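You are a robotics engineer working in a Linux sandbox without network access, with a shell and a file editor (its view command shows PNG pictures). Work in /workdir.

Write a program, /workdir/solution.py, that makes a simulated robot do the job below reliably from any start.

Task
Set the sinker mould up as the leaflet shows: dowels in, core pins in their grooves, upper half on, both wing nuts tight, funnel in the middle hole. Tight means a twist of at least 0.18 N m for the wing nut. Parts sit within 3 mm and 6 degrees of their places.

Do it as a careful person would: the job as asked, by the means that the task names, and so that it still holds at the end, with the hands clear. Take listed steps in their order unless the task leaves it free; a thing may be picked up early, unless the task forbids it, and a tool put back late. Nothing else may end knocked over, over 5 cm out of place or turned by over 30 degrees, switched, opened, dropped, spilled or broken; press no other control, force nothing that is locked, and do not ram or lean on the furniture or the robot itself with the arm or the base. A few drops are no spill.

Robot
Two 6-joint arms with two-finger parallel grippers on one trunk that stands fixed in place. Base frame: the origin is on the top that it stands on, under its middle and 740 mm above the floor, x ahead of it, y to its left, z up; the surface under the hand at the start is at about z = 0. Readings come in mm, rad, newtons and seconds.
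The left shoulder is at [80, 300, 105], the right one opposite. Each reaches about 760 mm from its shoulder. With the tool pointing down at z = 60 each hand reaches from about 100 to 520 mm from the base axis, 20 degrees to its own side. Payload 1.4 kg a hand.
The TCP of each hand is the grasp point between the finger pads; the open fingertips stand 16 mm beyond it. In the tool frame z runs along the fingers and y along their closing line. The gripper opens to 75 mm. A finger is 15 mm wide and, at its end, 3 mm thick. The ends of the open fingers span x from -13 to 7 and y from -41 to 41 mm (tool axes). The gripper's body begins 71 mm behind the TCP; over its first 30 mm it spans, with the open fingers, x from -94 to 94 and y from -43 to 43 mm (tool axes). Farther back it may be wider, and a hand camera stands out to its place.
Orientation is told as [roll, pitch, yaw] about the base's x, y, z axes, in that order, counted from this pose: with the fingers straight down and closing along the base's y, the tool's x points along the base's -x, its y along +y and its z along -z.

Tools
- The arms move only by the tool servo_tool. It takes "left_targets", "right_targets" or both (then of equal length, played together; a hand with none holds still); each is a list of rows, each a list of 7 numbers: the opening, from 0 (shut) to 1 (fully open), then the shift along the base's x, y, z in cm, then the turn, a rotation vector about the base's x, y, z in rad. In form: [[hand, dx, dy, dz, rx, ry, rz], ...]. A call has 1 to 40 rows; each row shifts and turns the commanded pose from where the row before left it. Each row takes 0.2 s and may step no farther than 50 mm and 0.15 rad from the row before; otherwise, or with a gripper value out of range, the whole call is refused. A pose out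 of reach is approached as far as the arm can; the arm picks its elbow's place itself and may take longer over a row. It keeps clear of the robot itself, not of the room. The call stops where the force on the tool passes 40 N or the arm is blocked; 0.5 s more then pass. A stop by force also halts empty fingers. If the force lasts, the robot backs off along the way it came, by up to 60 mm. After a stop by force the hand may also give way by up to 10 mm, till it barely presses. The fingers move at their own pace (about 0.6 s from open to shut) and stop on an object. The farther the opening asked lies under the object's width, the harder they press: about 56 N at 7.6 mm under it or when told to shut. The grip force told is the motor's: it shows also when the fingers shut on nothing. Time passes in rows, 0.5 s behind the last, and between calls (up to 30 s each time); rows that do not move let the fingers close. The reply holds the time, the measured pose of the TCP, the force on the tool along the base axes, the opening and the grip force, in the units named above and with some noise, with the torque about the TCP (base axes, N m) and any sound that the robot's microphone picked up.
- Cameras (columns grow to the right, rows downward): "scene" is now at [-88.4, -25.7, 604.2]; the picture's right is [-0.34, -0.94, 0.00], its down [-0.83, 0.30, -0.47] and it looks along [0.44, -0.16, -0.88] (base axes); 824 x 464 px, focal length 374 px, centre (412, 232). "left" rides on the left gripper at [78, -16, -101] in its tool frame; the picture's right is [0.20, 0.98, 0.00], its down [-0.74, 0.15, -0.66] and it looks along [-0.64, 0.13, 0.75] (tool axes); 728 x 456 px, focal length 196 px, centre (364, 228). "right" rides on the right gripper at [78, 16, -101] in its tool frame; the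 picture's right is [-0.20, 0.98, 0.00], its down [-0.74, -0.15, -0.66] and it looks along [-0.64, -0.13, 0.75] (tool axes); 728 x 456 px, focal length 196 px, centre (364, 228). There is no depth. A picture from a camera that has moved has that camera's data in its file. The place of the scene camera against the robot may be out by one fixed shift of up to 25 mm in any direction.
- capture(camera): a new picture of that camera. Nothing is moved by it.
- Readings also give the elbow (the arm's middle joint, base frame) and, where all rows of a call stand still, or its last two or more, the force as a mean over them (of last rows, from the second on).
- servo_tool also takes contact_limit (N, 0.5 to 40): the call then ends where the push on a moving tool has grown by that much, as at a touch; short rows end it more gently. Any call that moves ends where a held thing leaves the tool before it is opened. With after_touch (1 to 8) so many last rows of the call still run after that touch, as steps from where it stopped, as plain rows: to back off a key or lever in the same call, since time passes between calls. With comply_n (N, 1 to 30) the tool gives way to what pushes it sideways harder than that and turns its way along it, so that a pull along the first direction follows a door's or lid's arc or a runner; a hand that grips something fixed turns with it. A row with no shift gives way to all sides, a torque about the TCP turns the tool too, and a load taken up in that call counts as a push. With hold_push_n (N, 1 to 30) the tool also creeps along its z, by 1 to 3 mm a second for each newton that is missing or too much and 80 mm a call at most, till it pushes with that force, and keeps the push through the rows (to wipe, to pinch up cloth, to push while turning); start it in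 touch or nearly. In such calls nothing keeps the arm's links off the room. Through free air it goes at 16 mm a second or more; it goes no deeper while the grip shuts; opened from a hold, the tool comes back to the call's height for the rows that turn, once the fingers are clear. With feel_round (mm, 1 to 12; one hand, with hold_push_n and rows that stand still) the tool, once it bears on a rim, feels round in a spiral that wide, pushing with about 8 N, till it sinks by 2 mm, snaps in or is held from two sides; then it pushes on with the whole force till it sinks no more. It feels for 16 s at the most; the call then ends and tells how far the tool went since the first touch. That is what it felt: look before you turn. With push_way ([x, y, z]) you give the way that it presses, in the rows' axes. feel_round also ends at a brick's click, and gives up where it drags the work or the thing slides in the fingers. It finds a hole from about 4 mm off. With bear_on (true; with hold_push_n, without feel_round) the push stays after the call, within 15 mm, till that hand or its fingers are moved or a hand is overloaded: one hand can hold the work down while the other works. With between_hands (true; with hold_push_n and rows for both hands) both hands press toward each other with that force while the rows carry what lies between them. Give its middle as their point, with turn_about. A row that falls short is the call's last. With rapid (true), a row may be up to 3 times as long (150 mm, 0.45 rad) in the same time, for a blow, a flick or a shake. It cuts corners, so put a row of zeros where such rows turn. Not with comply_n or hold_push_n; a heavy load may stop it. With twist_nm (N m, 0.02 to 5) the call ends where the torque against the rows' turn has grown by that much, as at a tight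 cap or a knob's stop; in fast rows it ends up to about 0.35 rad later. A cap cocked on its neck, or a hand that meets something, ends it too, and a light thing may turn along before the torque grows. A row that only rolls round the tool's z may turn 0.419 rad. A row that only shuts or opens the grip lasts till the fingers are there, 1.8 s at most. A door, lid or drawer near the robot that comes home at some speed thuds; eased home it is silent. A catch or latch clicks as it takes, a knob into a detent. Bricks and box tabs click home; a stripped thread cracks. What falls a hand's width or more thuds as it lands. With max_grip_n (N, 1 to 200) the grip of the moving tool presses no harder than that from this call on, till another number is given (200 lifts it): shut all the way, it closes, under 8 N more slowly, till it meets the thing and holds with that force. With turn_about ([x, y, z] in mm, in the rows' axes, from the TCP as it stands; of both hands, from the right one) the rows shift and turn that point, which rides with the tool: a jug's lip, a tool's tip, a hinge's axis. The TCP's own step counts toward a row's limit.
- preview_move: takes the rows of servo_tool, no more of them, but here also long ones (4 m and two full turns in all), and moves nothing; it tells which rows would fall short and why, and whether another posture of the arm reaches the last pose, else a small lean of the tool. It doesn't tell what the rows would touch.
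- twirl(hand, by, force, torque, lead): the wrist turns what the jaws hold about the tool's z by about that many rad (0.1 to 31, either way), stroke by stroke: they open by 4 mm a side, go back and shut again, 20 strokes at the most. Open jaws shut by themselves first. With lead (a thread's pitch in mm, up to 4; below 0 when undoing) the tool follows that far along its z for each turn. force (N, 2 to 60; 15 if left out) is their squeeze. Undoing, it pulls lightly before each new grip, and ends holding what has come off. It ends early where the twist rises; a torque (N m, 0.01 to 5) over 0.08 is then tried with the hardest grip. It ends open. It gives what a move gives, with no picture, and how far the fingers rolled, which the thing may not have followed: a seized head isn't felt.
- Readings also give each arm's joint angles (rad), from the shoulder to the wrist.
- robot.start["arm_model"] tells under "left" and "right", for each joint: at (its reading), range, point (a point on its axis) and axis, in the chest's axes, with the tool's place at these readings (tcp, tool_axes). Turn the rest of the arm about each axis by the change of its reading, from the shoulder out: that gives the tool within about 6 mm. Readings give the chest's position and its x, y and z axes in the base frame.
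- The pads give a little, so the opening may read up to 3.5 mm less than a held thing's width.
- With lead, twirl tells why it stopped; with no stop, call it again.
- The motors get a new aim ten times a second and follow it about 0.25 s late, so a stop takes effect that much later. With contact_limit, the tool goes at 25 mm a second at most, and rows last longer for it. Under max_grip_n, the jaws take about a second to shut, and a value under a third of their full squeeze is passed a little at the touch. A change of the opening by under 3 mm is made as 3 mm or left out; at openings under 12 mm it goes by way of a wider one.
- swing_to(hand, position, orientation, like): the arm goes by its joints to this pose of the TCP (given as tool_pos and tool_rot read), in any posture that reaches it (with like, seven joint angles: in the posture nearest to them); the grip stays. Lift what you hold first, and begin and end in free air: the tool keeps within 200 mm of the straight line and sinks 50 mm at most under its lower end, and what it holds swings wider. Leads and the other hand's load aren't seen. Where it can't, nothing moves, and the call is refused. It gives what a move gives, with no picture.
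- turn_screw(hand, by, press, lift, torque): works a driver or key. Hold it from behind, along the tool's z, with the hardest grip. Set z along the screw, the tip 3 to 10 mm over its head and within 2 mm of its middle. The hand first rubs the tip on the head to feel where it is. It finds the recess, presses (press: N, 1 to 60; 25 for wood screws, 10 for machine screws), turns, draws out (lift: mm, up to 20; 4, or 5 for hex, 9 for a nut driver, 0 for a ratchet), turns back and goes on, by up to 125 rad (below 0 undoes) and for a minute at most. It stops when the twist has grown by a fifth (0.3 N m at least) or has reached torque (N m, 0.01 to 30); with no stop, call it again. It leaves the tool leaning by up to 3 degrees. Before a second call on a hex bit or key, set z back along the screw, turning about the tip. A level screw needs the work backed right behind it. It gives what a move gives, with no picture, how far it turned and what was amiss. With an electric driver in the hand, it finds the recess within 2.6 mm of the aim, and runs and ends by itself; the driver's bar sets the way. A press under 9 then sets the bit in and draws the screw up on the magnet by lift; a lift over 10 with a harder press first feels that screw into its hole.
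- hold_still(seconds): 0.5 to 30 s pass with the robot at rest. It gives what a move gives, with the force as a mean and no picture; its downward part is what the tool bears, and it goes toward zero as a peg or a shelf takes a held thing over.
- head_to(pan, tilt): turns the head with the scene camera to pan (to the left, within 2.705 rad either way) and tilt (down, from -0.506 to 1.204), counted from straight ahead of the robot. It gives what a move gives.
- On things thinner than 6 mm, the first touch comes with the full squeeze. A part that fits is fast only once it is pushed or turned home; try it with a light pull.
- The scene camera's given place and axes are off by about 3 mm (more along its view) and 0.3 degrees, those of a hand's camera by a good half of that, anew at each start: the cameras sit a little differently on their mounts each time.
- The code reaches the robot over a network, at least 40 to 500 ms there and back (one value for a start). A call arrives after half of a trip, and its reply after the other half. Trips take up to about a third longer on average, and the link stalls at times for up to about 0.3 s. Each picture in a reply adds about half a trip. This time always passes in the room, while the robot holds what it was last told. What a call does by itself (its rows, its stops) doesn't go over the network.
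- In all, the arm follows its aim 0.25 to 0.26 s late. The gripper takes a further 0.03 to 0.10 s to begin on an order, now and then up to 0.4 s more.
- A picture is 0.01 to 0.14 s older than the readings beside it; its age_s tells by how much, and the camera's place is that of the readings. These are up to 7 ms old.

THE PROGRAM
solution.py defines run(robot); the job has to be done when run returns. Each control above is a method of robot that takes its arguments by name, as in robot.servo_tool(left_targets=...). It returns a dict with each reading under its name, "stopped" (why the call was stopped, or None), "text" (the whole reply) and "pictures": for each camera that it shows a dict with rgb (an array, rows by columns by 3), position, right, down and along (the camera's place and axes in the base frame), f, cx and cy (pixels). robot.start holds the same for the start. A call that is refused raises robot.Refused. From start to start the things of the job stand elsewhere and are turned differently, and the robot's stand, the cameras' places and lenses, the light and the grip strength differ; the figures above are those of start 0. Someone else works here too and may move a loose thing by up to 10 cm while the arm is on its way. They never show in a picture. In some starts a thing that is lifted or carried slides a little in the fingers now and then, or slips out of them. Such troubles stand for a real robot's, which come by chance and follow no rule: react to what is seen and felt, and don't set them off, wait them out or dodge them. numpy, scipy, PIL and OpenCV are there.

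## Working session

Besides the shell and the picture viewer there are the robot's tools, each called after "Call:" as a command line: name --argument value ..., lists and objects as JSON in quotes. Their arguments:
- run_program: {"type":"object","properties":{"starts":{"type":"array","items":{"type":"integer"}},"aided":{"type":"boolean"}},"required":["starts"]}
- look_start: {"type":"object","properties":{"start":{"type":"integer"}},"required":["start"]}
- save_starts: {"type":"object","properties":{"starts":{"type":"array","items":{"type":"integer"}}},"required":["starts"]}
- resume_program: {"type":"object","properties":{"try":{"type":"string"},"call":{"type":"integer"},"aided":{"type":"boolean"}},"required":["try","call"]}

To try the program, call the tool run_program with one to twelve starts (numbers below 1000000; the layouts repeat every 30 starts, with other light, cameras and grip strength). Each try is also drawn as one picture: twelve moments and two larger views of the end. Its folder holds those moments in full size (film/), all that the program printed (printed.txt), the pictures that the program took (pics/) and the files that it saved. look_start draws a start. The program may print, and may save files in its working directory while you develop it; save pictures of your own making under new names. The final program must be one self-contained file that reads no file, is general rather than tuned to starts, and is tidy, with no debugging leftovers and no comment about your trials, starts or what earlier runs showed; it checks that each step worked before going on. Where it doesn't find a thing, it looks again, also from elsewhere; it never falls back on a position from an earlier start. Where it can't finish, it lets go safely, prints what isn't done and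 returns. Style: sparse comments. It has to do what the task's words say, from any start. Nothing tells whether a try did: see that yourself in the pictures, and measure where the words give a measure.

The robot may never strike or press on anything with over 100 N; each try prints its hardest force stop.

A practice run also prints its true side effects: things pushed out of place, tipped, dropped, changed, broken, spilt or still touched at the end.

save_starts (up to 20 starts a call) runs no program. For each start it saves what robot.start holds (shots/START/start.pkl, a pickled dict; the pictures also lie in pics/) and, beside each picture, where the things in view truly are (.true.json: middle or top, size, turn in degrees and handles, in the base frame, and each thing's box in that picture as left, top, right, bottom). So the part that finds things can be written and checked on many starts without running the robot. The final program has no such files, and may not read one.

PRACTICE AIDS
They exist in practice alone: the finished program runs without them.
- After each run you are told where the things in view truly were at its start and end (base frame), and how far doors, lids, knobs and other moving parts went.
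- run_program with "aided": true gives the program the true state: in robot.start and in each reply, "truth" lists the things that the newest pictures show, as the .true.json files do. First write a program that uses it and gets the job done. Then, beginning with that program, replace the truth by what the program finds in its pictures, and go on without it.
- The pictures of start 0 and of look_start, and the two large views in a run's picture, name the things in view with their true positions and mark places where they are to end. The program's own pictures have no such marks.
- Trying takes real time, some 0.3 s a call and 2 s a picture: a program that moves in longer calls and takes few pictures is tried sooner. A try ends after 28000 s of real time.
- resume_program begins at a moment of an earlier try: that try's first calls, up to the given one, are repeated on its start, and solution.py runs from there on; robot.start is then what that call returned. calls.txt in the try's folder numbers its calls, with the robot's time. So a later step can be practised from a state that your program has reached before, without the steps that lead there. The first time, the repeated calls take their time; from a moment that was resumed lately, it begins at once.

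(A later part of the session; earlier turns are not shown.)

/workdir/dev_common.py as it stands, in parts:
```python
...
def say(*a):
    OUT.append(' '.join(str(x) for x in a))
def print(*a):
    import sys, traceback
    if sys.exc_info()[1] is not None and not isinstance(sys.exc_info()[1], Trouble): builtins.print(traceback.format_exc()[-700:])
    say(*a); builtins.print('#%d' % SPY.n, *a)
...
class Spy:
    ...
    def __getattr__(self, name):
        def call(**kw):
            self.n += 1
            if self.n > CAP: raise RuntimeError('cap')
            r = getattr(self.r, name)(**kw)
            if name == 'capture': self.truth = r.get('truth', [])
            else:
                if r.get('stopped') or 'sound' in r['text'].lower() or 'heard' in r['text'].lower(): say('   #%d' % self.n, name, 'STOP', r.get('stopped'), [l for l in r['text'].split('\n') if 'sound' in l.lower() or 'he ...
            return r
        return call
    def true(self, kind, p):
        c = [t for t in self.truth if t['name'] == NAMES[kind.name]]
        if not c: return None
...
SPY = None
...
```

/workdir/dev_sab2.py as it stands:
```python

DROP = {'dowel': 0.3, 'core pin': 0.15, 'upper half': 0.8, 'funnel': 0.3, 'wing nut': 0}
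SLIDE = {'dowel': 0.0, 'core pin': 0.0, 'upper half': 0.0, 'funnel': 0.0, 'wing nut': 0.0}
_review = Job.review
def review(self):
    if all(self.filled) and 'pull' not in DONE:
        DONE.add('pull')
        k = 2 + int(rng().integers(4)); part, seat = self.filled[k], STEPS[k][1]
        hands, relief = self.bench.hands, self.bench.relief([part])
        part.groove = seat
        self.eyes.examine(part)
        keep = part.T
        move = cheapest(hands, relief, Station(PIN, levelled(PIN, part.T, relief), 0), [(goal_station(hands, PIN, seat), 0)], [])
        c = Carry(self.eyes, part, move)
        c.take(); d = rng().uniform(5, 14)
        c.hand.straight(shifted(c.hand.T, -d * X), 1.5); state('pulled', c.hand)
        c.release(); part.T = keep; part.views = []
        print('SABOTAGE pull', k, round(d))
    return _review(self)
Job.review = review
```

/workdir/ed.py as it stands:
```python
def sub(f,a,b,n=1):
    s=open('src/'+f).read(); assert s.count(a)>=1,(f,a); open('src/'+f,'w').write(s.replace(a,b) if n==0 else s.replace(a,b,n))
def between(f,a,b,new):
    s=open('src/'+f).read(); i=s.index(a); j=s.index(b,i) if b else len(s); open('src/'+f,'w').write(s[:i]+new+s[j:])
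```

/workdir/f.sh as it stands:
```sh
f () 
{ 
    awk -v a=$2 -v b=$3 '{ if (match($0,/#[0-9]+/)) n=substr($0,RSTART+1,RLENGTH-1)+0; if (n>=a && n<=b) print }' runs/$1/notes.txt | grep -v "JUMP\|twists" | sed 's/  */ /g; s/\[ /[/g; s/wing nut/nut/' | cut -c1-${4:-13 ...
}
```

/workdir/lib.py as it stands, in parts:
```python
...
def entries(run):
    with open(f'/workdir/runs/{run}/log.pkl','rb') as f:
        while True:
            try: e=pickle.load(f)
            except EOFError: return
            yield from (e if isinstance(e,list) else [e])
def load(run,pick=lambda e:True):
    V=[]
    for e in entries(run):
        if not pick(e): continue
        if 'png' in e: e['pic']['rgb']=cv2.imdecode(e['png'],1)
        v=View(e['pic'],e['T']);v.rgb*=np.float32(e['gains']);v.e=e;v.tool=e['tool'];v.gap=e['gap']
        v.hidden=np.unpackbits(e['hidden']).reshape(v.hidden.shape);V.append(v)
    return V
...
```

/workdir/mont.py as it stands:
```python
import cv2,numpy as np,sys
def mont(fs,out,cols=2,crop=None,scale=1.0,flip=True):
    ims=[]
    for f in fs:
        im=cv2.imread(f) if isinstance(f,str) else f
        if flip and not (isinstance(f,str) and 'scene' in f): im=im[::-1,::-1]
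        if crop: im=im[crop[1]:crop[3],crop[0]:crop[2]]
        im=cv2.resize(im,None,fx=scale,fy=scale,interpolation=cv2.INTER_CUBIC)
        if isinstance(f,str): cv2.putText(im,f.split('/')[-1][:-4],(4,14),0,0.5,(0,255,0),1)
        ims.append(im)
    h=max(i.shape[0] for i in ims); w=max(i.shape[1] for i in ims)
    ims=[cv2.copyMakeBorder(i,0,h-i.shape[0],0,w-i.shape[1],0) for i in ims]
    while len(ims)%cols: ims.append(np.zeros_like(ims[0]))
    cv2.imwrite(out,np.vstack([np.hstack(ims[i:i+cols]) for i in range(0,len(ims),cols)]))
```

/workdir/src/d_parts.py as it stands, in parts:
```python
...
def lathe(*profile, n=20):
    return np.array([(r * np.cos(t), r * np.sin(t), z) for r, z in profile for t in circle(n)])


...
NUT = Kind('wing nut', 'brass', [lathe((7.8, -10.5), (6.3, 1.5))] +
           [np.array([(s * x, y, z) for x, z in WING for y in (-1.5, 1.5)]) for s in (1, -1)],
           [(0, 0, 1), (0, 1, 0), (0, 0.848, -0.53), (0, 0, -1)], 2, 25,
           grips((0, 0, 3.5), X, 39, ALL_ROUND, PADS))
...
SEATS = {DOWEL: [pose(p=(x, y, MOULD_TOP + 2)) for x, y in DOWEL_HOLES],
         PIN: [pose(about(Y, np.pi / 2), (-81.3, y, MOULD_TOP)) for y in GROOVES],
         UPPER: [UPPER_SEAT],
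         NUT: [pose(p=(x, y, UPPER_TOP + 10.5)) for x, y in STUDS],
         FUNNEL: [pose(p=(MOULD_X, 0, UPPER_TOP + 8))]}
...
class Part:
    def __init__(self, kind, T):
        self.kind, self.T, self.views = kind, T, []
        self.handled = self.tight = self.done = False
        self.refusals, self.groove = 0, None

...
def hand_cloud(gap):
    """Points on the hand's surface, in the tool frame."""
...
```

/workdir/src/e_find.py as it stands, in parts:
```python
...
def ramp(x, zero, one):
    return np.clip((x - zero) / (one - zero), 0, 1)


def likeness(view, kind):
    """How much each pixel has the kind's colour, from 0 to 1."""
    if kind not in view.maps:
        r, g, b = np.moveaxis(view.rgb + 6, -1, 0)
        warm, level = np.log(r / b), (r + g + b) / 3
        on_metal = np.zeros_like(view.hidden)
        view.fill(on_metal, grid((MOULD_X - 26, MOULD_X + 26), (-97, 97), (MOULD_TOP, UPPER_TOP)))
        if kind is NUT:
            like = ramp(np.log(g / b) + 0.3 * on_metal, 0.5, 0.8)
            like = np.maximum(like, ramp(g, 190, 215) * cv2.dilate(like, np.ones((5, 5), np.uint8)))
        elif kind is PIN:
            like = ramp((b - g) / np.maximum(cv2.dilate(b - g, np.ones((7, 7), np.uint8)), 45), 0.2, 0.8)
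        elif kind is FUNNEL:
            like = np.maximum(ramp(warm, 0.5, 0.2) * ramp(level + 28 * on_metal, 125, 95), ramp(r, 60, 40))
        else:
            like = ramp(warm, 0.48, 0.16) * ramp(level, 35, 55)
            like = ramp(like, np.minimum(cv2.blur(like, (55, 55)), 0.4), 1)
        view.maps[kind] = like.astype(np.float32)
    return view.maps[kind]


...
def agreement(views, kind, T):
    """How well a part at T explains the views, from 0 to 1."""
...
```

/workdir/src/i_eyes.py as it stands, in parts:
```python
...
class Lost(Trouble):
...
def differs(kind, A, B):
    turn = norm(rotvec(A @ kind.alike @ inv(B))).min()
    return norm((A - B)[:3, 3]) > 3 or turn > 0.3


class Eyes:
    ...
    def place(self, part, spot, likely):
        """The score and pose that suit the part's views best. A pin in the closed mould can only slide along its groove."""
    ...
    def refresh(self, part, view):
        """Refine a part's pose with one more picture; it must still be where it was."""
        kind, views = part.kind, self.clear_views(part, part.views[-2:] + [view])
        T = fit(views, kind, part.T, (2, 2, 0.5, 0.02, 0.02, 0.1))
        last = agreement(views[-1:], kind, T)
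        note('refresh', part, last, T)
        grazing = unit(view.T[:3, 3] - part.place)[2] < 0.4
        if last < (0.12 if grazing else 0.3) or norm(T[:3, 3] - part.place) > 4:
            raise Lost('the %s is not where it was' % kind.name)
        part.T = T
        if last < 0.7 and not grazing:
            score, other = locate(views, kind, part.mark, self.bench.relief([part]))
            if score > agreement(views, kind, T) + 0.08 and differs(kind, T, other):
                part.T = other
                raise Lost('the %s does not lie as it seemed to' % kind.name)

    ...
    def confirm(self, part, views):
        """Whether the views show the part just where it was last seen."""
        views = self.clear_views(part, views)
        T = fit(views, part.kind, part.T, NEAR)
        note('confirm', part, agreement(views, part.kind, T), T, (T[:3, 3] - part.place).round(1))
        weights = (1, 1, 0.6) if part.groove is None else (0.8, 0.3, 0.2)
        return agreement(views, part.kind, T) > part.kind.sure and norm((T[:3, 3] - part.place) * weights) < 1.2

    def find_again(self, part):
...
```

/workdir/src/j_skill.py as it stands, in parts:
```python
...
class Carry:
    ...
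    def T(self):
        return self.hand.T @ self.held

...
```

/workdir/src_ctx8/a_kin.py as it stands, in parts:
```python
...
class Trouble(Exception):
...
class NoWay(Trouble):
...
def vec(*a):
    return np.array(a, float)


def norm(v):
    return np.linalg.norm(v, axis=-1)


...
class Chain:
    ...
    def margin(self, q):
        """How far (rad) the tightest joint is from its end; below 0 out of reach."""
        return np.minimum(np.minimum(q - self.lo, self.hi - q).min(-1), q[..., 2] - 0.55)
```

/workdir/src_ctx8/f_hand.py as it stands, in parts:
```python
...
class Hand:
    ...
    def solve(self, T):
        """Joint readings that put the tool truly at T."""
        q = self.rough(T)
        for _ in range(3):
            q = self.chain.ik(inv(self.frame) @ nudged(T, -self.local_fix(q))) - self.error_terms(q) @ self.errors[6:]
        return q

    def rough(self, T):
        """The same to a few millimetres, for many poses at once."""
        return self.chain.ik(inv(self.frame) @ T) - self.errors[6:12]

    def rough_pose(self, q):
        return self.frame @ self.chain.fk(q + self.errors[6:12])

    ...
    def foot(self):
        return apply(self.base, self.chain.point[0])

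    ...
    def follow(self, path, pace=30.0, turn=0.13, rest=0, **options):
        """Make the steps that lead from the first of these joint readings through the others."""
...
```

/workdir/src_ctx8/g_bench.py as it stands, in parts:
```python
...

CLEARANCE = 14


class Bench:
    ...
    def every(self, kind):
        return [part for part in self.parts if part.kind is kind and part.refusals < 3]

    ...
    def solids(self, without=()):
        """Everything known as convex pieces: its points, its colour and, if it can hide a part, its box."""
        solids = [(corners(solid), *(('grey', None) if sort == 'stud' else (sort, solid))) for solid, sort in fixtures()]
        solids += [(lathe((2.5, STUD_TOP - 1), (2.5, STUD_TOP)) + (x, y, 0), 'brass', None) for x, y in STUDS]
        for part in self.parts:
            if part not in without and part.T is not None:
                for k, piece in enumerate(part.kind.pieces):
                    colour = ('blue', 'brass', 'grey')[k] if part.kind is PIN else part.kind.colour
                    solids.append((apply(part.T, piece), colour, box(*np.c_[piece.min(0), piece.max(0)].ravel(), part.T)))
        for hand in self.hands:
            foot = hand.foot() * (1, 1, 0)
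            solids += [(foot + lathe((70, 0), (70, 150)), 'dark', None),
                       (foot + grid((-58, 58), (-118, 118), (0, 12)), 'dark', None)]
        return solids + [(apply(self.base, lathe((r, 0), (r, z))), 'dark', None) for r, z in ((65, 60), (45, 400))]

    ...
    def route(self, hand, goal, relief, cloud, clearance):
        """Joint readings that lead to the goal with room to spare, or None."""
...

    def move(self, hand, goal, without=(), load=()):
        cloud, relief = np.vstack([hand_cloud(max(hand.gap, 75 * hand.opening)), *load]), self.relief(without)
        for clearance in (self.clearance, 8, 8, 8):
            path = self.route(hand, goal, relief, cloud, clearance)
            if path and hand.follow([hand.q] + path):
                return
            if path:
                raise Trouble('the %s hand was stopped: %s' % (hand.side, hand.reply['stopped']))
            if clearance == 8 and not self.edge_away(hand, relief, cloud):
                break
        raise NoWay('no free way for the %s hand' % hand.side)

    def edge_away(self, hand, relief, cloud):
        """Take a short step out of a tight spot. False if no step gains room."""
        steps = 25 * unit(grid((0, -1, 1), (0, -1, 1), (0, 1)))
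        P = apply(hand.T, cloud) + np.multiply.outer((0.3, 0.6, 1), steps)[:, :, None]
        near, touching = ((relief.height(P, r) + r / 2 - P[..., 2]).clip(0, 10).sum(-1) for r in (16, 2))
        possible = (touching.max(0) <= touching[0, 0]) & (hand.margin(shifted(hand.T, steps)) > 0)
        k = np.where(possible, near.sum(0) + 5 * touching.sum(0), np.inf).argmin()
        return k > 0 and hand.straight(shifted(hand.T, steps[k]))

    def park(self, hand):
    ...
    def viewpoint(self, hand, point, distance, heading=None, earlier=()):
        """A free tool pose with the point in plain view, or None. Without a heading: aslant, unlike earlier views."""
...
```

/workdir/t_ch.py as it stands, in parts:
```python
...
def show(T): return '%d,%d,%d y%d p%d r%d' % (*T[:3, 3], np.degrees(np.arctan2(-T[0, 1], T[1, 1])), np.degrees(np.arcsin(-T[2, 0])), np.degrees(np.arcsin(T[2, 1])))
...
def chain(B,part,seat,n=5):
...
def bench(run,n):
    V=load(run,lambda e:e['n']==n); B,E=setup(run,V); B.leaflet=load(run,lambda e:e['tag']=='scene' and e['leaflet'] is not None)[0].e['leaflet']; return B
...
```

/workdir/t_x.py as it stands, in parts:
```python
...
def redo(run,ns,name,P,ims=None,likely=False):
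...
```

```bash
cd /workdir && cat > t_169.py <<'EOF'
from t_ch import *
ims=[];r='038_start169'
for ns in ((315,317),(357,359)): redo(r,ns,'wing nut',vec(-10,-340,8),ims,True)
v=load(r,lambda e:e['n']==317)[0]; print(v.e['gains'],load(r,lambda e:e['n']==315)[0].e['gains'])
mont(ims,'pics/m.png',4,None,1,False)
EOF
python3 t_169.py;  . ./f.sh; f 038_start166 300 345 140 | head -30
```

```text
(315, 317) wing nut 0.59 [ 0.25 -2.87  2.51] 0.0 90 t0.5
(357, 359) wing nut 0.48 [-0.28 -0.45 -0.23] 90.0 90 t0.5
[0.98 0.98 0.99] [0.98 0.98 0.99]
#300 examine nut 0.87 [-163.5 -122.6 7.8] t90 | err [0.5 0.4 -0.2] t90
#302 examine nut 0.84 [-163.6 -123.2 7.8] t90 | err [0.4 -0.2 -0.2] t90
PLAN nut 14.7 left 39 -170,-124,17 y-167 p-14 r0 -> -63,-26,93 y-59 p55 r0 False
#305 refresh nut 0.82 [-163.5 -123.2 7.7] t90 | err [0.5 -0.2 -0.3] t90
#312 at grip 10.4 miss [-0.6 2. -11. ] shift [0.2 0. 1.3] roll -1
#318 at grip 9.8 miss [-0.7 2. -10.9] shift [0.2 0. 1.1] roll -1
#324 at grip 9.6 miss [-0.6 2.6 -10.5] shift [0.2 0.1 1.2] roll -1
Setback: the hand does not get to the nut.
#329 examine nut 0.84 [-162.5 -122.8 7.8] t90 | err [1.5 0.2 -0.2] t90
#331 examine nut 0.84 [-162.9 -122.8 7.8] t90 | err [1.1 0.2 -0.2] t90
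PLAN nut 17.8 left 39 -171,-124,18 y-165 p-14 r0 -> -63,-25,94 y-59 p55 r0 False
#334 refresh nut 0.86 [-163.4 -122.5 8.5] t90 | err [0.6 0.5 0.5] t90
#341 at grip 4.4 miss [1. 0.1 -0.6] shift [-0.2 0.2 1.2] roll 4
#342 shut 39 l [-0.3 0.7 0. 0.1 -0.1 0. ] F [-1. 0.1 3.9] M [0.08 0.14 -0.04] gap 38.4
#345 lifted nut 0.00 [-163.4 -123.3 17.5] t90 | err [0.6 0.7 0.5] t90 [3.16 -0. 11.31]
```

View /workdir/pics/m.png

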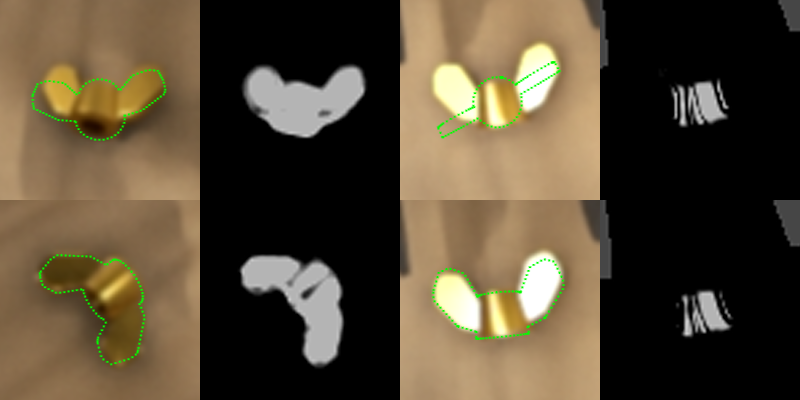

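```bash
cd /workdir && cat > /tmp/e6.py <<'EOF'
from ed import *
sub('e_find.py', '''            like = np.maximum(like, ramp(g, 190, 215) * cv2.dilate(like, np.ones((5, 5), np.uint8)))
''', '''            glare = ramp(np.maximum(g, view.picture['rgb'][..., 1]), 225, 245) * (1 - on_metal)
            for shine in [ramp(g, 190, 215)] + [glare] * 8:
                like = np.maximum(like, shine * cv2.dilate(like, np.ones((5, 5), np.uint8)))
''')
EOF
python3 /tmp/e6.py; python3 t_169.py; python3 t_reg.py /tmp/new2.pkl | grep nut; python3 - <<'EOF'
import pickle
a,b=(pickle.load(open(f'/tmp/{n}.pkl','rb')) for n in ('new','new2'))
for x,y in zip(a,b):
    if abs(x[3]-y[3])>0.04 or abs(x[4]-y[4])>0.4: print(x[:3],'%.2f %.2f | %.1f %.1f'%(x[3],y[3],x[4],y[4]))
exec(open('lib.py').read())
V=load('038_start166',lambda e:e['n'] in (305,312,341))
mont([v.picture['rgb'][::-1,::-1,::-1].copy() for v in V[1:]],'pics/m2.png',2,None,1,False)
for v in V: print(v.tool[:3,3], v.e['fit'])
EOF
sed -n 306,312p runs/038_start166/calls.txt | cut -c1-200
```

```text
(315, 317) wing nut 0.76 [ 0.45  0.11 -0.26] 89.0 90 t0.5
(357, 359) wing nut 0.61 [-0.22 -0.25 -0.2 ] 90.0 90 t0.5
[0.98 0.98 0.99] [0.98 0.98 0.99]
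wing nut 81 [0.71 0.78 0.83] [0.53 1.14 1.4 ]
[-181.96 -124.53   51.45] (185, 211)
[-171.9  -127.43   26.73] (201, 202)
[-169.34 -123.49   19.01] (182, 209)
306 498.9 s servo_tool
307 499.9 s servo_tool
308 500.9 s servo_tool
309 501.9 s servo_tool
310 502.9 s servo_tool
311 504.9 s servo_tool
312 505.3 s capture
```

View /workdir/pics/m2.png

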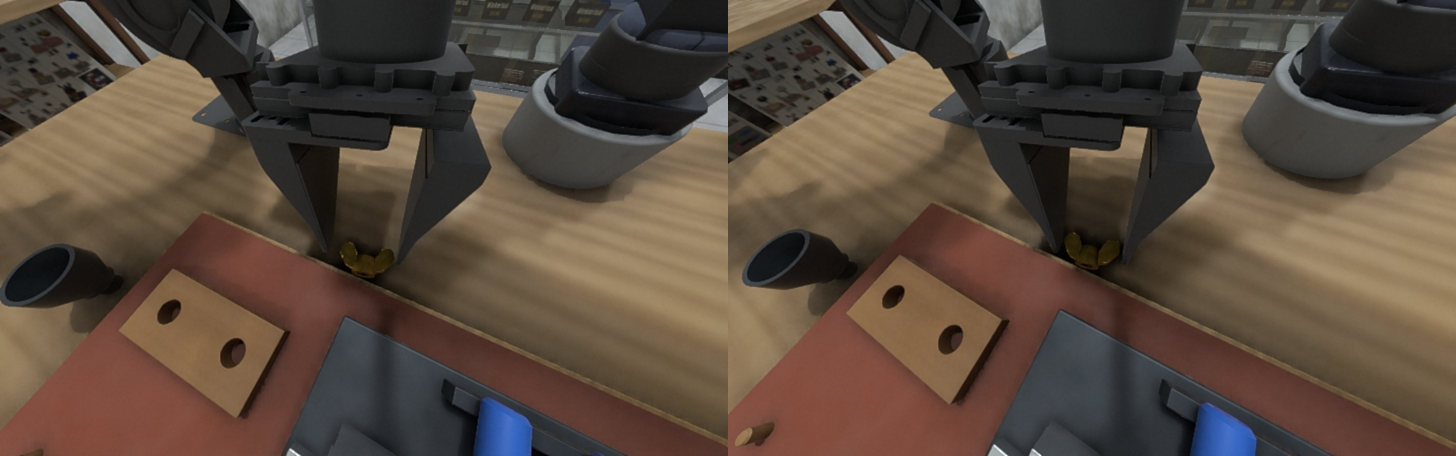

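```bash
cd /workdir && cat > /tmp/e7.py <<'EOF'
from ed import *
sub('i_eyes.py', '''        if last < (0.12 if grazing else 0.3) or norm(T[:3, 3] - part.place) > 4:
            raise Lost('the %s is not where it was' % kind.name)
''', '''        if last < (0.12 if grazing else 0.3) or norm(T[:3, 3] - part.place) > 4:
            if part.doubted is not None and not differs(kind, part.doubted, part.T):
                return
            part.doubted = part.T
            raise Lost('the %s is not where it was' % kind.name)
''')
sub('i_eyes.py', '''"""Refine a part's pose with one more picture; it must still be where it was."""''', '''"""Refine a part's pose with one more picture; it must still be there. A doubt once proved idle isn't raised again."""''')
sub('d_parts.py', "self.refusals, self.groove = 0, None", "self.refusals, self.groove, self.doubted = 0, None, None")
EOF
python3 /tmp/e7.py; ./mk.sh dev_common.py
```

```text
(no output)
```

Call:
run_program --starts '[199,210,213,217,225,232,238]' --aided true

```text
start 199: the program ran to its end; ended at 1577 s after 817 calls; force stops 0; side effects: none; picture: runs/039_start199/film.png
truly, at the start (base frame, mm): core pin middle [267.0, 210.0, 28.0], turned -90.0 degrees; core pin middle [267.0, 160.0, 28.0], turned -90.0 degrees; core pin middle [382.0, 210.0, 28.0], turned -90.0 degrees; core pin middle [382.0, 160.0, 28.0], turned -90.0 degrees; steel dowel middle [164.0, -214.0, 14.0], turned -46.0 degrees; steel dowel middle [308.0, -148.0, 28.0], turned -16.0 degrees; upper mould half middle [405.0, 0.0, 30.0], turned -90.0 degrees; pouring funnel middle [359.0, -176.0, 33.0], turned 12.0 degrees; wing nut middle [404.0, -281.0, 9.0], turned -136.0 degrees; wing nut middle [475.0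, -233.0, 22.0], turned -28.0 degrees; mould leaflet middle [629.0, 68.0, 133.0], turned -90.0 degrees; casting board middle [340.0, 0.0, 14.0], turned -90.0 degrees; sinker mould middle [266.0, 0.0, 49.0], turned -90.0 degrees
truly, at the end (base frame, mm): core pin middle [259.0, 17.0, 52.0], turned -90.0 degrees; core pin middle [259.0, -49.0, 52.0], turned -90.0 degrees; core pin middle [259.0, 50.0, 52.0], turned -90.0 degrees; core pin middle [259.0, -16.0, 52.0], turned -90.0 degrees; steel dowel middle [264.0, 68.0, 54.0], turned 145.0 degrees; upper mould half middle [279.0, 1.0, 61.0], turned -90.0 degrees; pouring funnel middle [280.0, 1.0, 78.0], turned 11.0 degrees; wing nut middle [280.0, -85.0, 81.0], turned -152.0 degrees; wing nut middle [280.0, 85.0, 81.0], turned 63.0 degrees
#817 The mould is set up.

start 210: the program ran to its end; ended at 1288 s after 844 calls; force stops 0; side effects: none; picture: runs/039_start210/film.png
truly, at the start (base frame, mm): core pin middle [267.0, 210.0, 28.0], turned -90.0 degrees; core pin middle [267.0, 160.0, 28.0], turned -90.0 degrees; core pin middle [382.0, 210.0, 28.0], turned -90.0 degrees; core pin middle [382.0, 160.0, 28.0], turned -90.0 degrees; steel dowel middle [355.0, -141.0, 28.0], turned 32.0 degrees; steel dowel middle [220.0, -281.0, 6.0], turned 180.0 degrees; upper mould half middle [405.0, 0.0, 30.0], turned -90.0 degrees; pouring funnel middle [306.0, -172.0, 33.0], turned 29.0 degrees; wing nut middle [357.0, -291.0, 8.0], turned -91.0 degrees; wing nut middle [299.0, -241.0, 22.0], turned -115.0 degrees; casting board middle [340.0, 0.0, 14.0], turned -90.0 degrees; sinker mould middle [266.0, 0.0, 49.0], turned -90.0 degrees; mould leaflet middle [622.0, -29.0, 133.0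], turned -88.0 degrees
truly, at the end (base frame, mm): core pin middle [258.0, 17.0, 52.0], turned -90.0 degrees; core pin middle [259.0, -49.0, 52.0], turned -90.0 degrees; core pin middle [259.0, 50.0, 52.0], turned -90.0 degrees; core pin middle [258.0, -16.0, 52.0], turned -90.0 degrees; steel dowel middle [264.0, 68.0, 54.0], turned -171.0 degrees; upper mould half middle [280.0, 1.0, 61.0], turned -90.0 degrees; pouring funnel middle [280.0, 0.0, 78.0], turned 19.0 degrees; wing nut middle [280.0, 85.0, 81.0], turned 117.0 degrees; wing nut middle [280.0, -85.0, 81.0], turned -155.0 degrees
#844 The mould is set up.

start 213: the program ran to its end; ended at 1709 s after 898 calls; force stops 0; side effects: none; picture: runs/039_start213/film.png
truly, at the start (base frame, mm): core pin middle [267.0, 260.0, 28.0], turned -90.0 degrees; core pin middle [267.0, 210.0, 28.0], turned -90.0 degrees; core pin middle [382.0, 260.0, 28.0], turned -90.0 degrees; core pin middle [382.0, 210.0, 28.0], turned -90.0 degrees; steel dowel middle [373.0, -245.0, 14.0], turned 123.0 degrees; steel dowel middle [461.0, -137.0, 28.0], turned 157.0 degrees; upper mould half middle [405.0, 50.0, 30.0], turned -90.0 degrees; pouring funnel middle [484.0, 14.0, 33.0], turned 164.0 degrees; wing nut middle [172.0, -104.0, 9.0], turned 4.0 degrees; wing nut middle [183.0, -218.0, 11.0], turned 176.0 degrees; casting board middle [340.0, 50.0, 14.0], turned -90.0 degrees; sinker mould middle [266.0, 50.0, 49.0], turned -90.0 degrees; mould leaflet middle [632.0, 61.0, 133.0], turned -90.0 degrees
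truly, at the end (base frame, mm): core pin middle [257.0, 66.0, 52.0], turned -90.0 degrees; core pin middle [258.0, 0.0, 52.0], turned -90.0 degrees; core pin middle [257.0, 99.0, 52.0], turned -90.0 degrees; core pin middle [259.0, 33.0, 52.0], turned -90.0 degrees; steel dowel middle [264.0, 118.0, 54.0], turned 134.0 degrees; upper mould half middle [279.0, 50.0, 61.0], turned -90.0 degrees; pouring funnel middle [279.0, 50.0, 78.0], turned 16.0 degrees; wing nut middle [280.0, -35.0, 81.0], turned -145.0 degrees; wing nut middle [280.0, 135.0, 81.0], turned 122.0 degrees
#333 Setback: the fingers closed to 0 mm on the wing nut.
#539 Setback: the wing nut slipped out of the fingers.
#554 Setback: the hand does not get to the wing nut.
#569 Setback: the hand does not get to the wing nut.
#584 Setback: the fingers closed to 0 mm on the wing nut.
#898 The mould is set up.

start 217: the program ran to its end; ended at 1244 s after 801 calls; force stops 0; side effects: none; picture: runs/039_start217/film.png
truly, at the start (base frame, mm): core pin middle [217.0, 210.0, 28.0], turned -90.0 degrees; core pin middle [217.0, 160.0, 28.0], turned -90.0 degrees; core pin middle [332.0, 210.0, 28.0], turned -90.0 degrees; core pin middle [332.0, 160.0, 28.0], turned -90.0 degrees; steel dowel middle [428.0, -215.0, 28.0], turned 57.0 degrees; steel dowel middle [340.0, -278.0, 14.0], turned -35.0 degrees; upper mould half middle [355.0, 0.0, 30.0], turned -90.0 degrees; pouring funnel middle [279.0, -316.0, 19.0], turned 69.0 degrees; wing nut middle [241.0, -238.0, 22.0], turned -145.0 degrees; wing nut middle [300.0, -174.0, 22.0], turned -176.0 degrees; mould leaflet middle [569.0, -16.0, 133.0], turned -88.0 degrees; casting board middle [290.0, 0.0, 14.0], turned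 -90.0 degrees; sinker mould middle [216.0, 0.0, 49.0], turned -90.0 degrees
truly, at the end (base frame, mm): core pin middle [209.0, 17.0, 52.0], turned -91.0 degrees; core pin middle [209.0, -49.0, 52.0], turned -90.0 degrees; core pin middle [208.0, 49.0, 52.0], turned -90.0 degrees; core pin middle [209.0, -16.0, 52.0], turned -90.0 degrees; steel dowel middle [214.0, 68.0, 54.0], turned 154.0 degrees; upper mould half middle [229.0, 1.0, 61.0], turned -90.0 degrees; pouring funnel middle [230.0, 1.0, 78.0], turned 107.0 degrees; wing nut middle [230.0, 85.0, 81.0], turned -70.0 degrees; wing nut middle [230.0, -85.0, 81.0], turned -154.0 degrees
#801 The mould is set up.

start 225: the program ran to its end; ended at 1286 s after 806 calls; force stops 0; side effects: none; picture: runs/039_start225/film.png
truly, at the start (base frame, mm): core pin middle [267.0, 210.0, 28.0], turned -90.0 degrees; core pin middle [267.0, 160.0, 28.0], turned -90.0 degrees; core pin middle [382.0, 210.0, 28.0], turned -90.0 degrees; core pin middle [382.0, 160.0, 28.0], turned -90.0 degrees; steel dowel middle [411.0, -251.0, 28.0], turned 124.0 degrees; steel dowel middle [150.0, -164.0, 14.0], turned -162.0 degrees; upper mould half middle [405.0, 0.0, 30.0], turned -90.0 degrees; pouring funnel middle [311.0, -293.0, 19.0], turned 118.0 degrees; wing nut middle [486.0, -4.0, 22.0], turned -38.0 degrees; wing nut middle [504.0, -208.0, 11.0], turned 101.0 degrees; casting board middle [340.0, 0.0, 14.0], turned -90.0 degrees; sinker mould middle [266.0, 0.0, 49.0], turned -90.0 degrees; mould leaflet middle [620.0, 0.0, 133.0], turned -90.0 degrees
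truly, at the end (base frame, mm): core pin middle [259.0, 17.0, 52.0], turned -90.0 degrees; core pin middle [259.0, -50.0, 52.0], turned -90.0 degrees; core pin middle [259.0, 50.0, 52.0], turned -91.0 degrees; core pin middle [259.0, -17.0, 52.0], turned -90.0 degrees; steel dowel middle [264.0, 68.0, 54.0], turned 123.0 degrees; upper mould half middle [279.0, 0.0, 61.0], turned -90.0 degrees; pouring funnel middle [280.0, 0.0, 78.0], turned 127.0 degrees; wing nut middle [280.0, -85.0, 81.0], turned -157.0 degrees; wing nut middle [280.0, 85.0, 81.0], turned -60.0 degrees
#528 Setback: the wing nut slipped out of the fingers.
#806 The mould is set up.

start 232: the program ran to its end; ended at 1570 s after 827 calls; force stops 0; side effects: none; picture: runs/039_start232/film.png
truly, at the start (base frame, mm): core pin middle [267.0, 210.0, 28.0], turned -90.0 degrees; core pin middle [267.0, 160.0, 28.0], turned -90.0 degrees; core pin middle [382.0, 210.0, 28.0], turned -90.0 degrees; core pin middle [382.0, 160.0, 28.0], turned -90.0 degrees; steel dowel middle [209.0, -139.0, 28.0], turned -100.0 degrees; steel dowel middle [452.0, -256.0, 28.0], turned 40.0 degrees; upper mould half middle [405.0, 0.0, 30.0], turned -90.0 degrees; pouring funnel middle [488.0, -128.0, 33.0], turned 90.0 degrees; wing nut middle [241.0, -280.0, 11.0], turned 163.0 degrees; wing nut middle [330.0, -161.0, 22.0], turned 51.0 degrees; casting board middle [340.0, 0.0, 14.0], turned -90.0 degrees; sinker mould middle [266.0, 0.0, 49.0], turned -90.0 degrees; mould leaflet middle [625.0, -6.0, 133.0], turned -89.0 degrees
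truly, at the end (base frame, mm): core pin middle [258.0, 17.0, 52.0], turned -90.0 degrees; core pin middle [258.0, -50.0, 52.0], turned -89.0 degrees; core pin middle [258.0, 49.0, 52.0], turned -90.0 degrees; core pin middle [258.0, -17.0, 52.0], turned -90.0 degrees; steel dowel middle [264.0, 68.0, 54.0], turned 39.0 degrees; upper mould half middle [279.0, 0.0, 61.0], turned -90.0 degrees; pouring funnel middle [279.0, 0.0, 78.0], turned 64.0 degrees; wing nut middle [280.0, 85.0, 81.0], turned 122.0 degrees; wing nut middle [280.0, -85.0, 81.0], turned -147.0 degrees
#514 Setback: the wing nut is not where it was.
#536 Setback: the wing nut was not where it had been.
#827 The mould is set up.

start 238: the program ran to its end; ended at 1331 s after 906 calls; force stops 0; side effects: none; picture: runs/039_start238/film.png
truly, at the start (base frame, mm): core pin middle [267.0, 210.0, 28.0], turned -90.0 degrees; core pin middle [267.0, 160.0, 28.0], turned -90.0 degrees; core pin middle [382.0, 210.0, 28.0], turned -90.0 degrees; core pin middle [382.0, 160.0, 28.0], turned -90.0 degrees; steel dowel middle [363.0, -172.0, 28.0], turned -66.0 degrees; steel dowel middle [191.0, -134.0, 28.0], turned -125.0 degrees; upper mould half middle [405.0, 0.0, 30.0], turned -90.0 degrees; pouring funnel middle [457.0, -286.0, 14.0], turned 16.0 degrees; wing nut middle [365.0, -294.0, 8.0], turned 175.0 degrees; wing nut middle [488.0, 34.0, 22.0], turned 134.0 degrees; casting board middle [340.0, 0.0, 14.0], turned -90.0 degrees; sinker mould middle [266.0, 0.0, 49.0], turned -90.0 degrees; mould leaflet middle [620.0, 0.0, 133.0], turned -90.0 degrees
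truly, at the end (base frame, mm): core pin middle [259.0, 17.0, 52.0], turned -90.0 degrees; core pin middle [258.0, -50.0, 52.0], turned -90.0 degrees; core pin middle [259.0, 50.0, 52.0], turned -90.0 degrees; core pin middle [259.0, -17.0, 52.0], turned -90.0 degrees; steel dowel middle [264.0, 68.0, 54.0], turned 76.0 degrees; upper mould half middle [279.0, 1.0, 61.0], turned -90.0 degrees; pouring funnel middle [279.0, 1.0, 78.0], turned -105.0 degrees; wing nut middle [280.0, -85.0, 81.0], turned 30.0 degrees; wing nut middle [280.0, 85.0, 81.0], turned 120.0 degrees
#308 Setback: the right hand was stopped: stopped in row 5 (right hand): the held thing left the tool; the commanded pose is now the measured one.
#329 Setback: the wing nut was not where it had been.
#906 The mould is set up.
```

```bash
cd /workdir && . ./f.sh; python3 - <<'EOF'
exec(open('lib.py').read())
last={}
for e in entries('039_start213'):
    for t in e['truth']:
        if t['name'] in('sinker mould','core pin') and t['centre'][2]>45 and t['centre'][2]<54:
            k=(t['name'],round(t['centre'][1]/16.5)); c=tuple(int(x) for x in t['centre'])
            if last.get(k)!=c: print(e['n'],k[0],c,end='; ')
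            last[k]=c
EOF
echo; grep -E "confirm" runs/039_start213/notes.txt | tail -7 | cut -c1-140; f 039_start213 520 610 125 | grep -v examine | head -40
```

```text
2 sinker mould (-74, 0, 49); 157 core pin (-81, -50, 52); 183 core pin (-85, -17, 53); 189 core pin (-81, -17, 52); 215 core pin (-86, 16, 52); 222 core pin (-82, 16, 52); 248 core pin (-85, 49, 52); 254 core pin (-82, 49, 52); 423 core pin (-83, 49, 52); 453 core pin (-83, 16, 52); 828 core pin (-82, -50, 52); 
#888 confirm core pin 0.70 [-81.8 -49.6  53.4] t91 | err [0.2 0.4 1.4] t90 [-1.   0.2  2.3]
#888 confirm core pin 0.72 [-81.9 -16.7  53.4] t91 | err [-0.9  0.3  1.4] t90 [-1.6  0.3  2.3]
#894 confirm core pin 0.71 [-82.9  15.9  53.8] t90 | err [ 0.1 -0.1  1.8] t90 [-0.8 -0.1  2.7]
#894 confirm core pin 0.72 [-82.9  48.8  53.8] t90 | err [ 0.1 -0.2  1.8] t90 [-0.7 -0.9  2.7]
#894 confirm wing nut 0.81 [-60.  -84.8  81.7] t0 | err [0.  0.2 0.7] t0 [-0.1  0.2  0.8]
#894 confirm wing nut 0.80 [-59.7  84.7  80.7] t1 | err [ 0.3 -0.3 -0.3] t0 [0.3 0.  0.3]
#894 confirm funnel 0.82 [-61.2  -0.5  78.9] t1 | err [-0.2 -0.5  0.9] t0 [-0.2  0.   0.1]
PLAN nut 19.6 right 24.0 -150,-268,29 y89 p0 r0 -> -177,-155,31 y22 p0 r0 False
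#530 refresh nut 0.80 [-157.5 -268.3 10.2] t72 | err [0.5 -0.3 0.2] t72
#536 at grip 2.1 miss [0.2 0.4 0.9] shift [-0.3 0.5 0.2] roll -26
 #537 servo_tool STOP stopped in row 2 (right hand): the held thing left the tool; the commanded pose is now the measured one
#537 shut 24 r [1. -0.8 0.2 -0.3 -0.3 0.2] F [-0.4 -0. 1.7] M [-0.08 0.02 -0.04] gap 3.8
Setback: the nut slipped out of the fingers.
PLAN nut 12.6 right 39 -149,-311,17 y-37 p-30 r0 -> -66,-36,90 y30 p49 r0 False
#547 refresh nut 0.88 [-155.5 -307. 8.1] t89 | err [0.5 -1. 0.1] t90
#554 at grip 16.8 miss [52.3 -4.6 -35.3] shift [-0. -0. 0.] roll -17
Setback: the hand does not get to the nut.
PLAN nut 15.1 right 39 -149,-311,17 y-37 p-30 r0 -> -66,-36,90 y30 p49 r0 False
#562 refresh nut 0.82 [-155.7 -307. 7.7] t89 | err [0.3 -1. -0.3] t90
#569 at grip 31.3 miss [38.2 -32.9 -53.1] shift [0.1 0. 0.2] roll -17
Setback: the hand does not get to the nut.
PLAN nut 23.5 right 26.0 -149,-315,26 y-15 p-30 r0 -> 66,89,41 y-67 p-30 r0 False
#577 refresh nut 0.85 [-155.4 -307.1 7.7] t89 | err [0.6 -1.1 -0.3] t90
#583 at grip 8.6 miss [-1. -0.9 1.7] shift [0.1 0.4 0.1] roll -17
#584 shut 26 r [-0.1 0.1 0.3 0.1 0.1 -0.2] F [0.2 -0.2 -0.3] M [0.03 0. 0.02] gap 0.3
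Setback: the fingers closed to 0 mm on the nut.
PLAN nut 23.0 left 14.0 -164,-281,26 y-120 p29 r0 -> -58,335,27 y-4 p29 r0 False
#594 refresh nut 0.83 [-164.4 -291. 7.4] t88 | err [0.6 -0. -0.6] t90
#600 at grip 10.1 miss [0.5 1.2 -0.6] shift [-0.1 -0.6 -1. ] roll -17
#601 shut 14 l [0.4 0.5 -1.6 0.3 0.2 0.1] F [0.4 -1.4 0.3] M [0.01 0.02 0. ] gap 11.6
#604 lifted nut 0.00 [-171.7 -288.3 25.6] t88 | err [-7.7 2.7 -0.4] t91 [0.01 -3.77 19.57]
#606 brought nut 0.00 [-52.8 339.3 26.5] t88 | err [0.2 -8.7 0.5] t91
```

View /workdir/runs/039_start213/film.png

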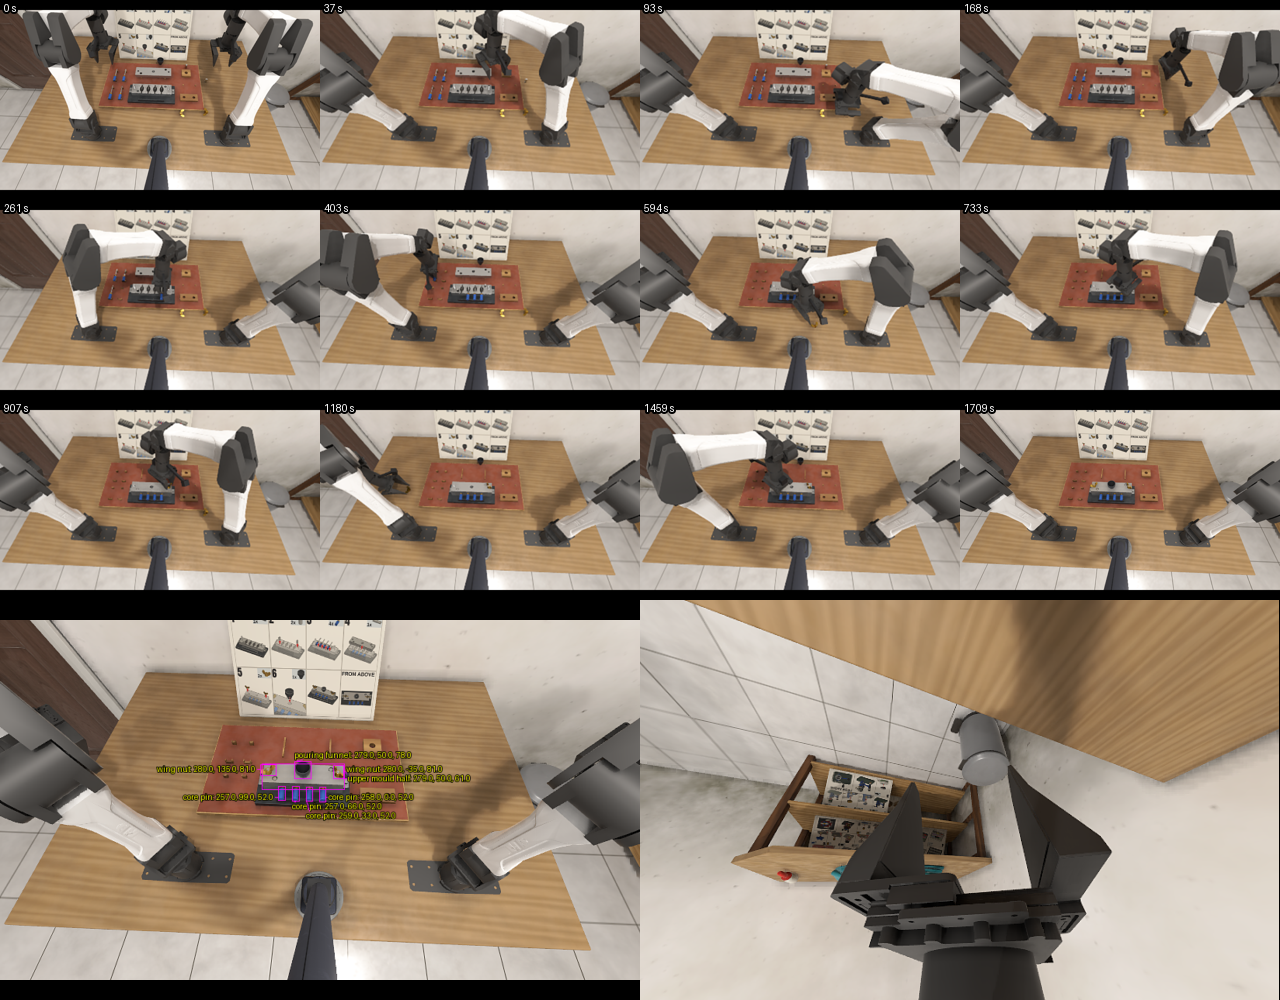

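```bash
cd /workdir && cp solution.py /tmp/keep_solution.py; cat > solution.py <<'EOF'
def run(robot):
    s = robot.start
    print(s.get('text'))
    r = robot.servo_tool(right_targets=[[0.65, 0, 0, 0, 0, 0, 0]] * 2)
    print(r['text'])
    r = robot.servo_tool(right_targets=[[0.65, 0, 0, -0.3, 0, 0, 0]] * 2)
    print(r['text'][:900])
EOF
python3 - <<'EOF'
exec(open('lib.py').read())
from t_ch import *
B=bench('039_start213',547); h=B.hands[0]
for v in load('039_start213',lambda e:546<e['n']<572): print(v.e['n'],show(v.tool),h.rough(v.tool),h.margin(v.tool).round(2))
print(h.chain.lo,h.chain.hi,h.foot())
EOF
```

```text
547 -168,-287,75 y61 p0 r0 [ 0.62 -0.35  2.31  1.18  1.57 -0.45] 0.35
554 -169,-287,74 y61 p0 r0 [ 0.62 -0.35  2.31  1.18  1.57 -0.44] 0.35
558 -164,-319,75 y59 p0 r0 [ 0.44 -0.39  2.34  1.21  1.57 -0.6 ] 0.33
560 -169,-320,88 y31 p0 r0 [ 0.33 -0.39  2.28  1.25  1.57 -0.22] 0.28
562 -169,-321,88 y30 p0 r0 [ 0.32 -0.38  2.28  1.25  1.57 -0.21] 0.28
569 -168,-321,88 y30 p0 r0 [ 0.32 -0.38  2.28  1.25  1.57 -0.21] 0.28
[-2.58 -1.54  0.03 -1.54  0.03 -2.06] [3.02 2.06 3.05 1.54 3.11 2.06] [-292.92 -352.94   64.  ]
```

Call:
resume_program --try "039_start213" --call 548 --aided true

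```text
start 213: the program ran to its end; ended at 1037 s after 2 calls; force stops 0; side effects: none; picture: runs/040_start213/film.png
truly, at the start (base frame, mm): core pin middle [267.0, 260.0, 28.0], turned -90.0 degrees; core pin middle [267.0, 210.0, 28.0], turned -90.0 degrees; core pin middle [382.0, 260.0, 28.0], turned -90.0 degrees; core pin middle [382.0, 210.0, 28.0], turned -90.0 degrees; steel dowel middle [373.0, -245.0, 14.0], turned 123.0 degrees; steel dowel middle [461.0, -137.0, 28.0], turned 157.0 degrees; upper mould half middle [405.0, 50.0, 30.0], turned -90.0 degrees; pouring funnel middle [484.0, 14.0, 33.0], turned 164.0 degrees; wing nut middle [172.0, -104.0, 9.0], turned 4.0 degrees; wing nut middle [183.0, -218.0, 11.0], turned 176.0 degrees; casting board middle [340.0, 50.0, 14.0], turned -90.0 degrees; sinker mould middle [266.0, 50.0, 49.0], turned -90.0 degrees; mould leaflet middle [632.0, 61.0, 133.0], turned -90.0 degrees
truly, at the end (base frame, mm): core pin middle [257.0, 66.0, 52.0], turned -89.0 degrees; core pin middle [259.0, 0.0, 52.0], turned -90.0 degrees; core pin middle [257.0, 99.0, 52.0], turned -90.0 degrees; core pin middle [259.0, 33.0, 52.0], turned -90.0 degrees; upper mould half middle [279.0, 50.0, 61.0], turned -90.0 degrees; pouring funnel middle [484.0, 14.0, 33.0], turned 164.0 degrees; wing nut middle [280.0, -35.0, 81.0], turned -146.0 degrees; wing nut middle [184.0, -256.0, 8.0], turned 52.0 degrees; sinker mould middle [266.0, 50.0, 49.0], turned -90.0 degrees; casting board middle [340.0, 50.0, 14.0], turned -90.0 degrees
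rce: [0.0, -0.5, 0.1]
left_torque: [0.02, 0.03, 0.03]
left_finger_gap: 73.7
left_grip_force: 0.0
left_joint angles: [-1.004, -0.066, 0.0, 1.731, 1.178, 1.562, -0.003]
left_elbow: [60.9, 302.0, 368.1]
right_tool_pos: [167.8, -236.4, 74.5]
right_tool_rot: [0.032, -0.013, 1.049]
right_contact_force: [-0.4, -0.7, -0.3]
right_torque: [-0.01, -0.04, 0.02]
right_finger_gap: 48.1
right_grip_force: 0.2
right_joint angles: [0.632, -0.41, 0.0, 2.347, 1.204, 1.538, -0.419]
right_elbow: [-9.0, -349.8, 347.0]
right hand out of reach, approached as far as the arm can: row 1 (row 1: the arm would meet the robot's body; short by 3.0 mm and 0.087 rad)
right joints allow a turn about the tool's z of: [0.0, -1.396]
chest position: [0.2, 0.1, 104.8]
chest axes: [[1.0, 0.0, 0.0], [0.0, 1.0, 0.0], [0.0, 0.0, 1.0]]
head pan, tilt: [0.033, 1.061]
t: 1035.1
left_tool_pos: [211.6, 536.2, 162.6]
left_tool_rot: [-0.007, -0.298, 1.002]
left_contact_force: [0.4, 0.2, -0.5]
left_mean force: [-0.12, 0.04, -0.18]
left_torque: [0.01, -0.02, 0.01]
left_finger_gap: 73.7
left_grip_force: 0.0
left_joint angles: [-1.004, -0.066, 0.0, 1.731, 1.178, 1.562, -0.003]
left_elbow: [60.9, 302.0, 368.1]
right_tool_pos: [167.8, -236.4, 74.5]
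right_tool_rot: [0.032, -0.013, 1.049]
right_contact_force: [0.1, -0.1, -0.5]
right_mean force: [-0.36, 0.06, -0.14]
right_torque: [0.01, -0.06, 0.03]
right_finger_gap: 48.1
right_grip_force: 0.0
right_joint angles: [0.632, -0.41, 0.0, 2.347, 1.204, 1.538, -0.419]
right_elbow: [-9.0, -349.8, 347.0]
right joints allow a turn about the tool's z of: [0.0, -1.396]
chest position: [0.2, 0.1, 104.8]
chest axes: [[1.0, 0.0, 0.0], [0.0, 1.0, 0.0], [0.0, 0.0, 1.0]]
head pan, tilt: [0.033, 1.061]
t: 1036.5
left_tool_pos: [211.6, 536.2, 162.6]
left_tool_rot: [-0.007, -0.298, 1.002]
left_contact_force: [0.1, -0.2, 0.1]
left_torque: [-0.01, -0.04, -0.01]
left_finger_gap: 73.7
left_grip_force: 0.1
left_joint angles: [-1.004, -0.066, 0.0, 1.731, 1.178, 1.562, -0.003]
left_elbow: [60.9, 302.0, 368.1]
right_tool_pos: [167.8, -236.4, 74.5]
right_tool_rot: [0.032, -0.013, 1.049]
right_contact_force: [-0.6, -0.2, -0.5]
right_torque: [0.01, -0.03, 0.02]
right_finger_gap: 48.1
right_grip_force: 0.0
right_joint angles: [0.632, -0.41, 0.0, 2.347, 1.204, 1.538, -0.419]
right_elbow: [-9.0, -349.8, 347.0]
right joints allow a turn about the tool's z of: [0.0, -1.396]
chest position: [0.2, 0.1, 104.8]
chest axes: [[1.0, 0.0, 0.0], [0.0, 1.0, 0.0], [0.0, 0.0, 1.0]]
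head pan, tilt: [0.033, 1.061]
```

```bash
cd /workdir && cat > /tmp/e8.py <<'EOF'
from ed import *
sub('g_bench.py', "lathe((70, 0), (70, 150))", "lathe((70, 0), (70, 178))")
sub('g_bench.py', "CLEARANCE = 14\n", "CLEARANCE, RAISED = 14, (-0.07, 1.73, 1.18, 1.57)\n")
between('g_bench.py', "    def move(self, hand, goal", "    def edge_away", '''    def move(self, hand, goal, without=(), load=()):
        cloud, relief = np.vstack([hand_cloud(max(hand.gap, 75 * hand.opening)), *load]), self.relief(without)

        def go(q, clearance):
            path = self.route(hand, q, relief, cloud, clearance)
            if path and not hand.follow([hand.q] + path):
                raise Trouble('the %s hand was stopped: %s' % (hand.side, hand.reply['stopped']))
            return path

        for clearance in (self.clearance, 8, 8, 8):
            if go(goal, clearance):
                if np.abs(hand.q - goal).max() < 0.1:
                    return
                say('#%d' % SPY.n, 'SHORT', hand.side, (hand.q - goal).round(2))
                # The arm halts short of the robot's own body, so it starts anew from a raised posture.
                go(np.r_[hand.q[0], RAISED, hand.q[5]], 8)
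            elif clearance == 8 and not self.edge_away(hand, relief, cloud):
                break
        raise NoWay('no free way for the %s hand' % hand.side)

''')
sub('i_eyes.py', '''        weights = (1, 1, 0.6) if part.groove is None else (0.8, 0.3, 0.2)
        return agreement(views, part.kind, T) > part.kind.sure and norm((T[:3, 3] - part.place) * weights) < 1.2
''', '''        off = (T - part.T)[:3, 3] * (1, 1, 0.6) if part.groove is None else (T - part.groove)[:3, 3] * (0.6, 0.3, 0.2)
        return agreement(views, part.kind, T) > part.kind.sure and norm(off) < 1.2
''')
sub('i_eyes.py', '''"""Whether the views show the part just where it was last seen."""''', '''"""Whether the views show the part just where it was last seen; a covered pin, well in its groove."""''')
s=open('dev_common.py').read()
s=s.replace("            else:\n                if r.get('stopped')", "            else:\n                for l in r['text'].split('\\n'):\n                    if 'out of reach' in l: say('   #%d' % self.n, 'REACH', l[:10], l[-90:])\n                if r.get('stopped')")
open('dev_common.py','w').write(s)
EOF
python3 /tmp/e8.py; ./mk.sh dev_common.py
python3 - <<'EOF'
from t_ch import *
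B=bench('039_start213',547); h=B.hands[0]; E=Eyes(B)
v=load('039_start213',lambda e:e['n']==547)[0]
part=min(B.every(NUT),key=lambda p:p.place[2])
for heading in (None,-0.8,0.8):
    T=B.viewpoint(h,part.place,45,heading); print(None if T is None else show(T))
h.q=h.solve(v.tool); R=B.relief()
print(B.route(h,np.r_[h.q[0],RAISED,h.q[5]],R,hand_cloud(50),8), show(h.rough_pose(np.r_[h.q[0],RAISED,h.q[5]])))
print(chain(B,part,SEATS[NUT][1]))
EOF
```

```text
-151,-292,52 y75 p0 r0
-120,-342,52 y-45 p0 r0
-120,-271,52 y45 p0 r0
None -50,-202,164 y60 p15 r-7
13.0 r39 -149,-311,17 y-37 p-30 r0 > -63,-37,92 y60 p39 r0 t19 (2s)
   5.3 l39 -60,-32,91 y60 p0 r0 > -60,85,105 y-119 p0 r0 t0 (0s)
```

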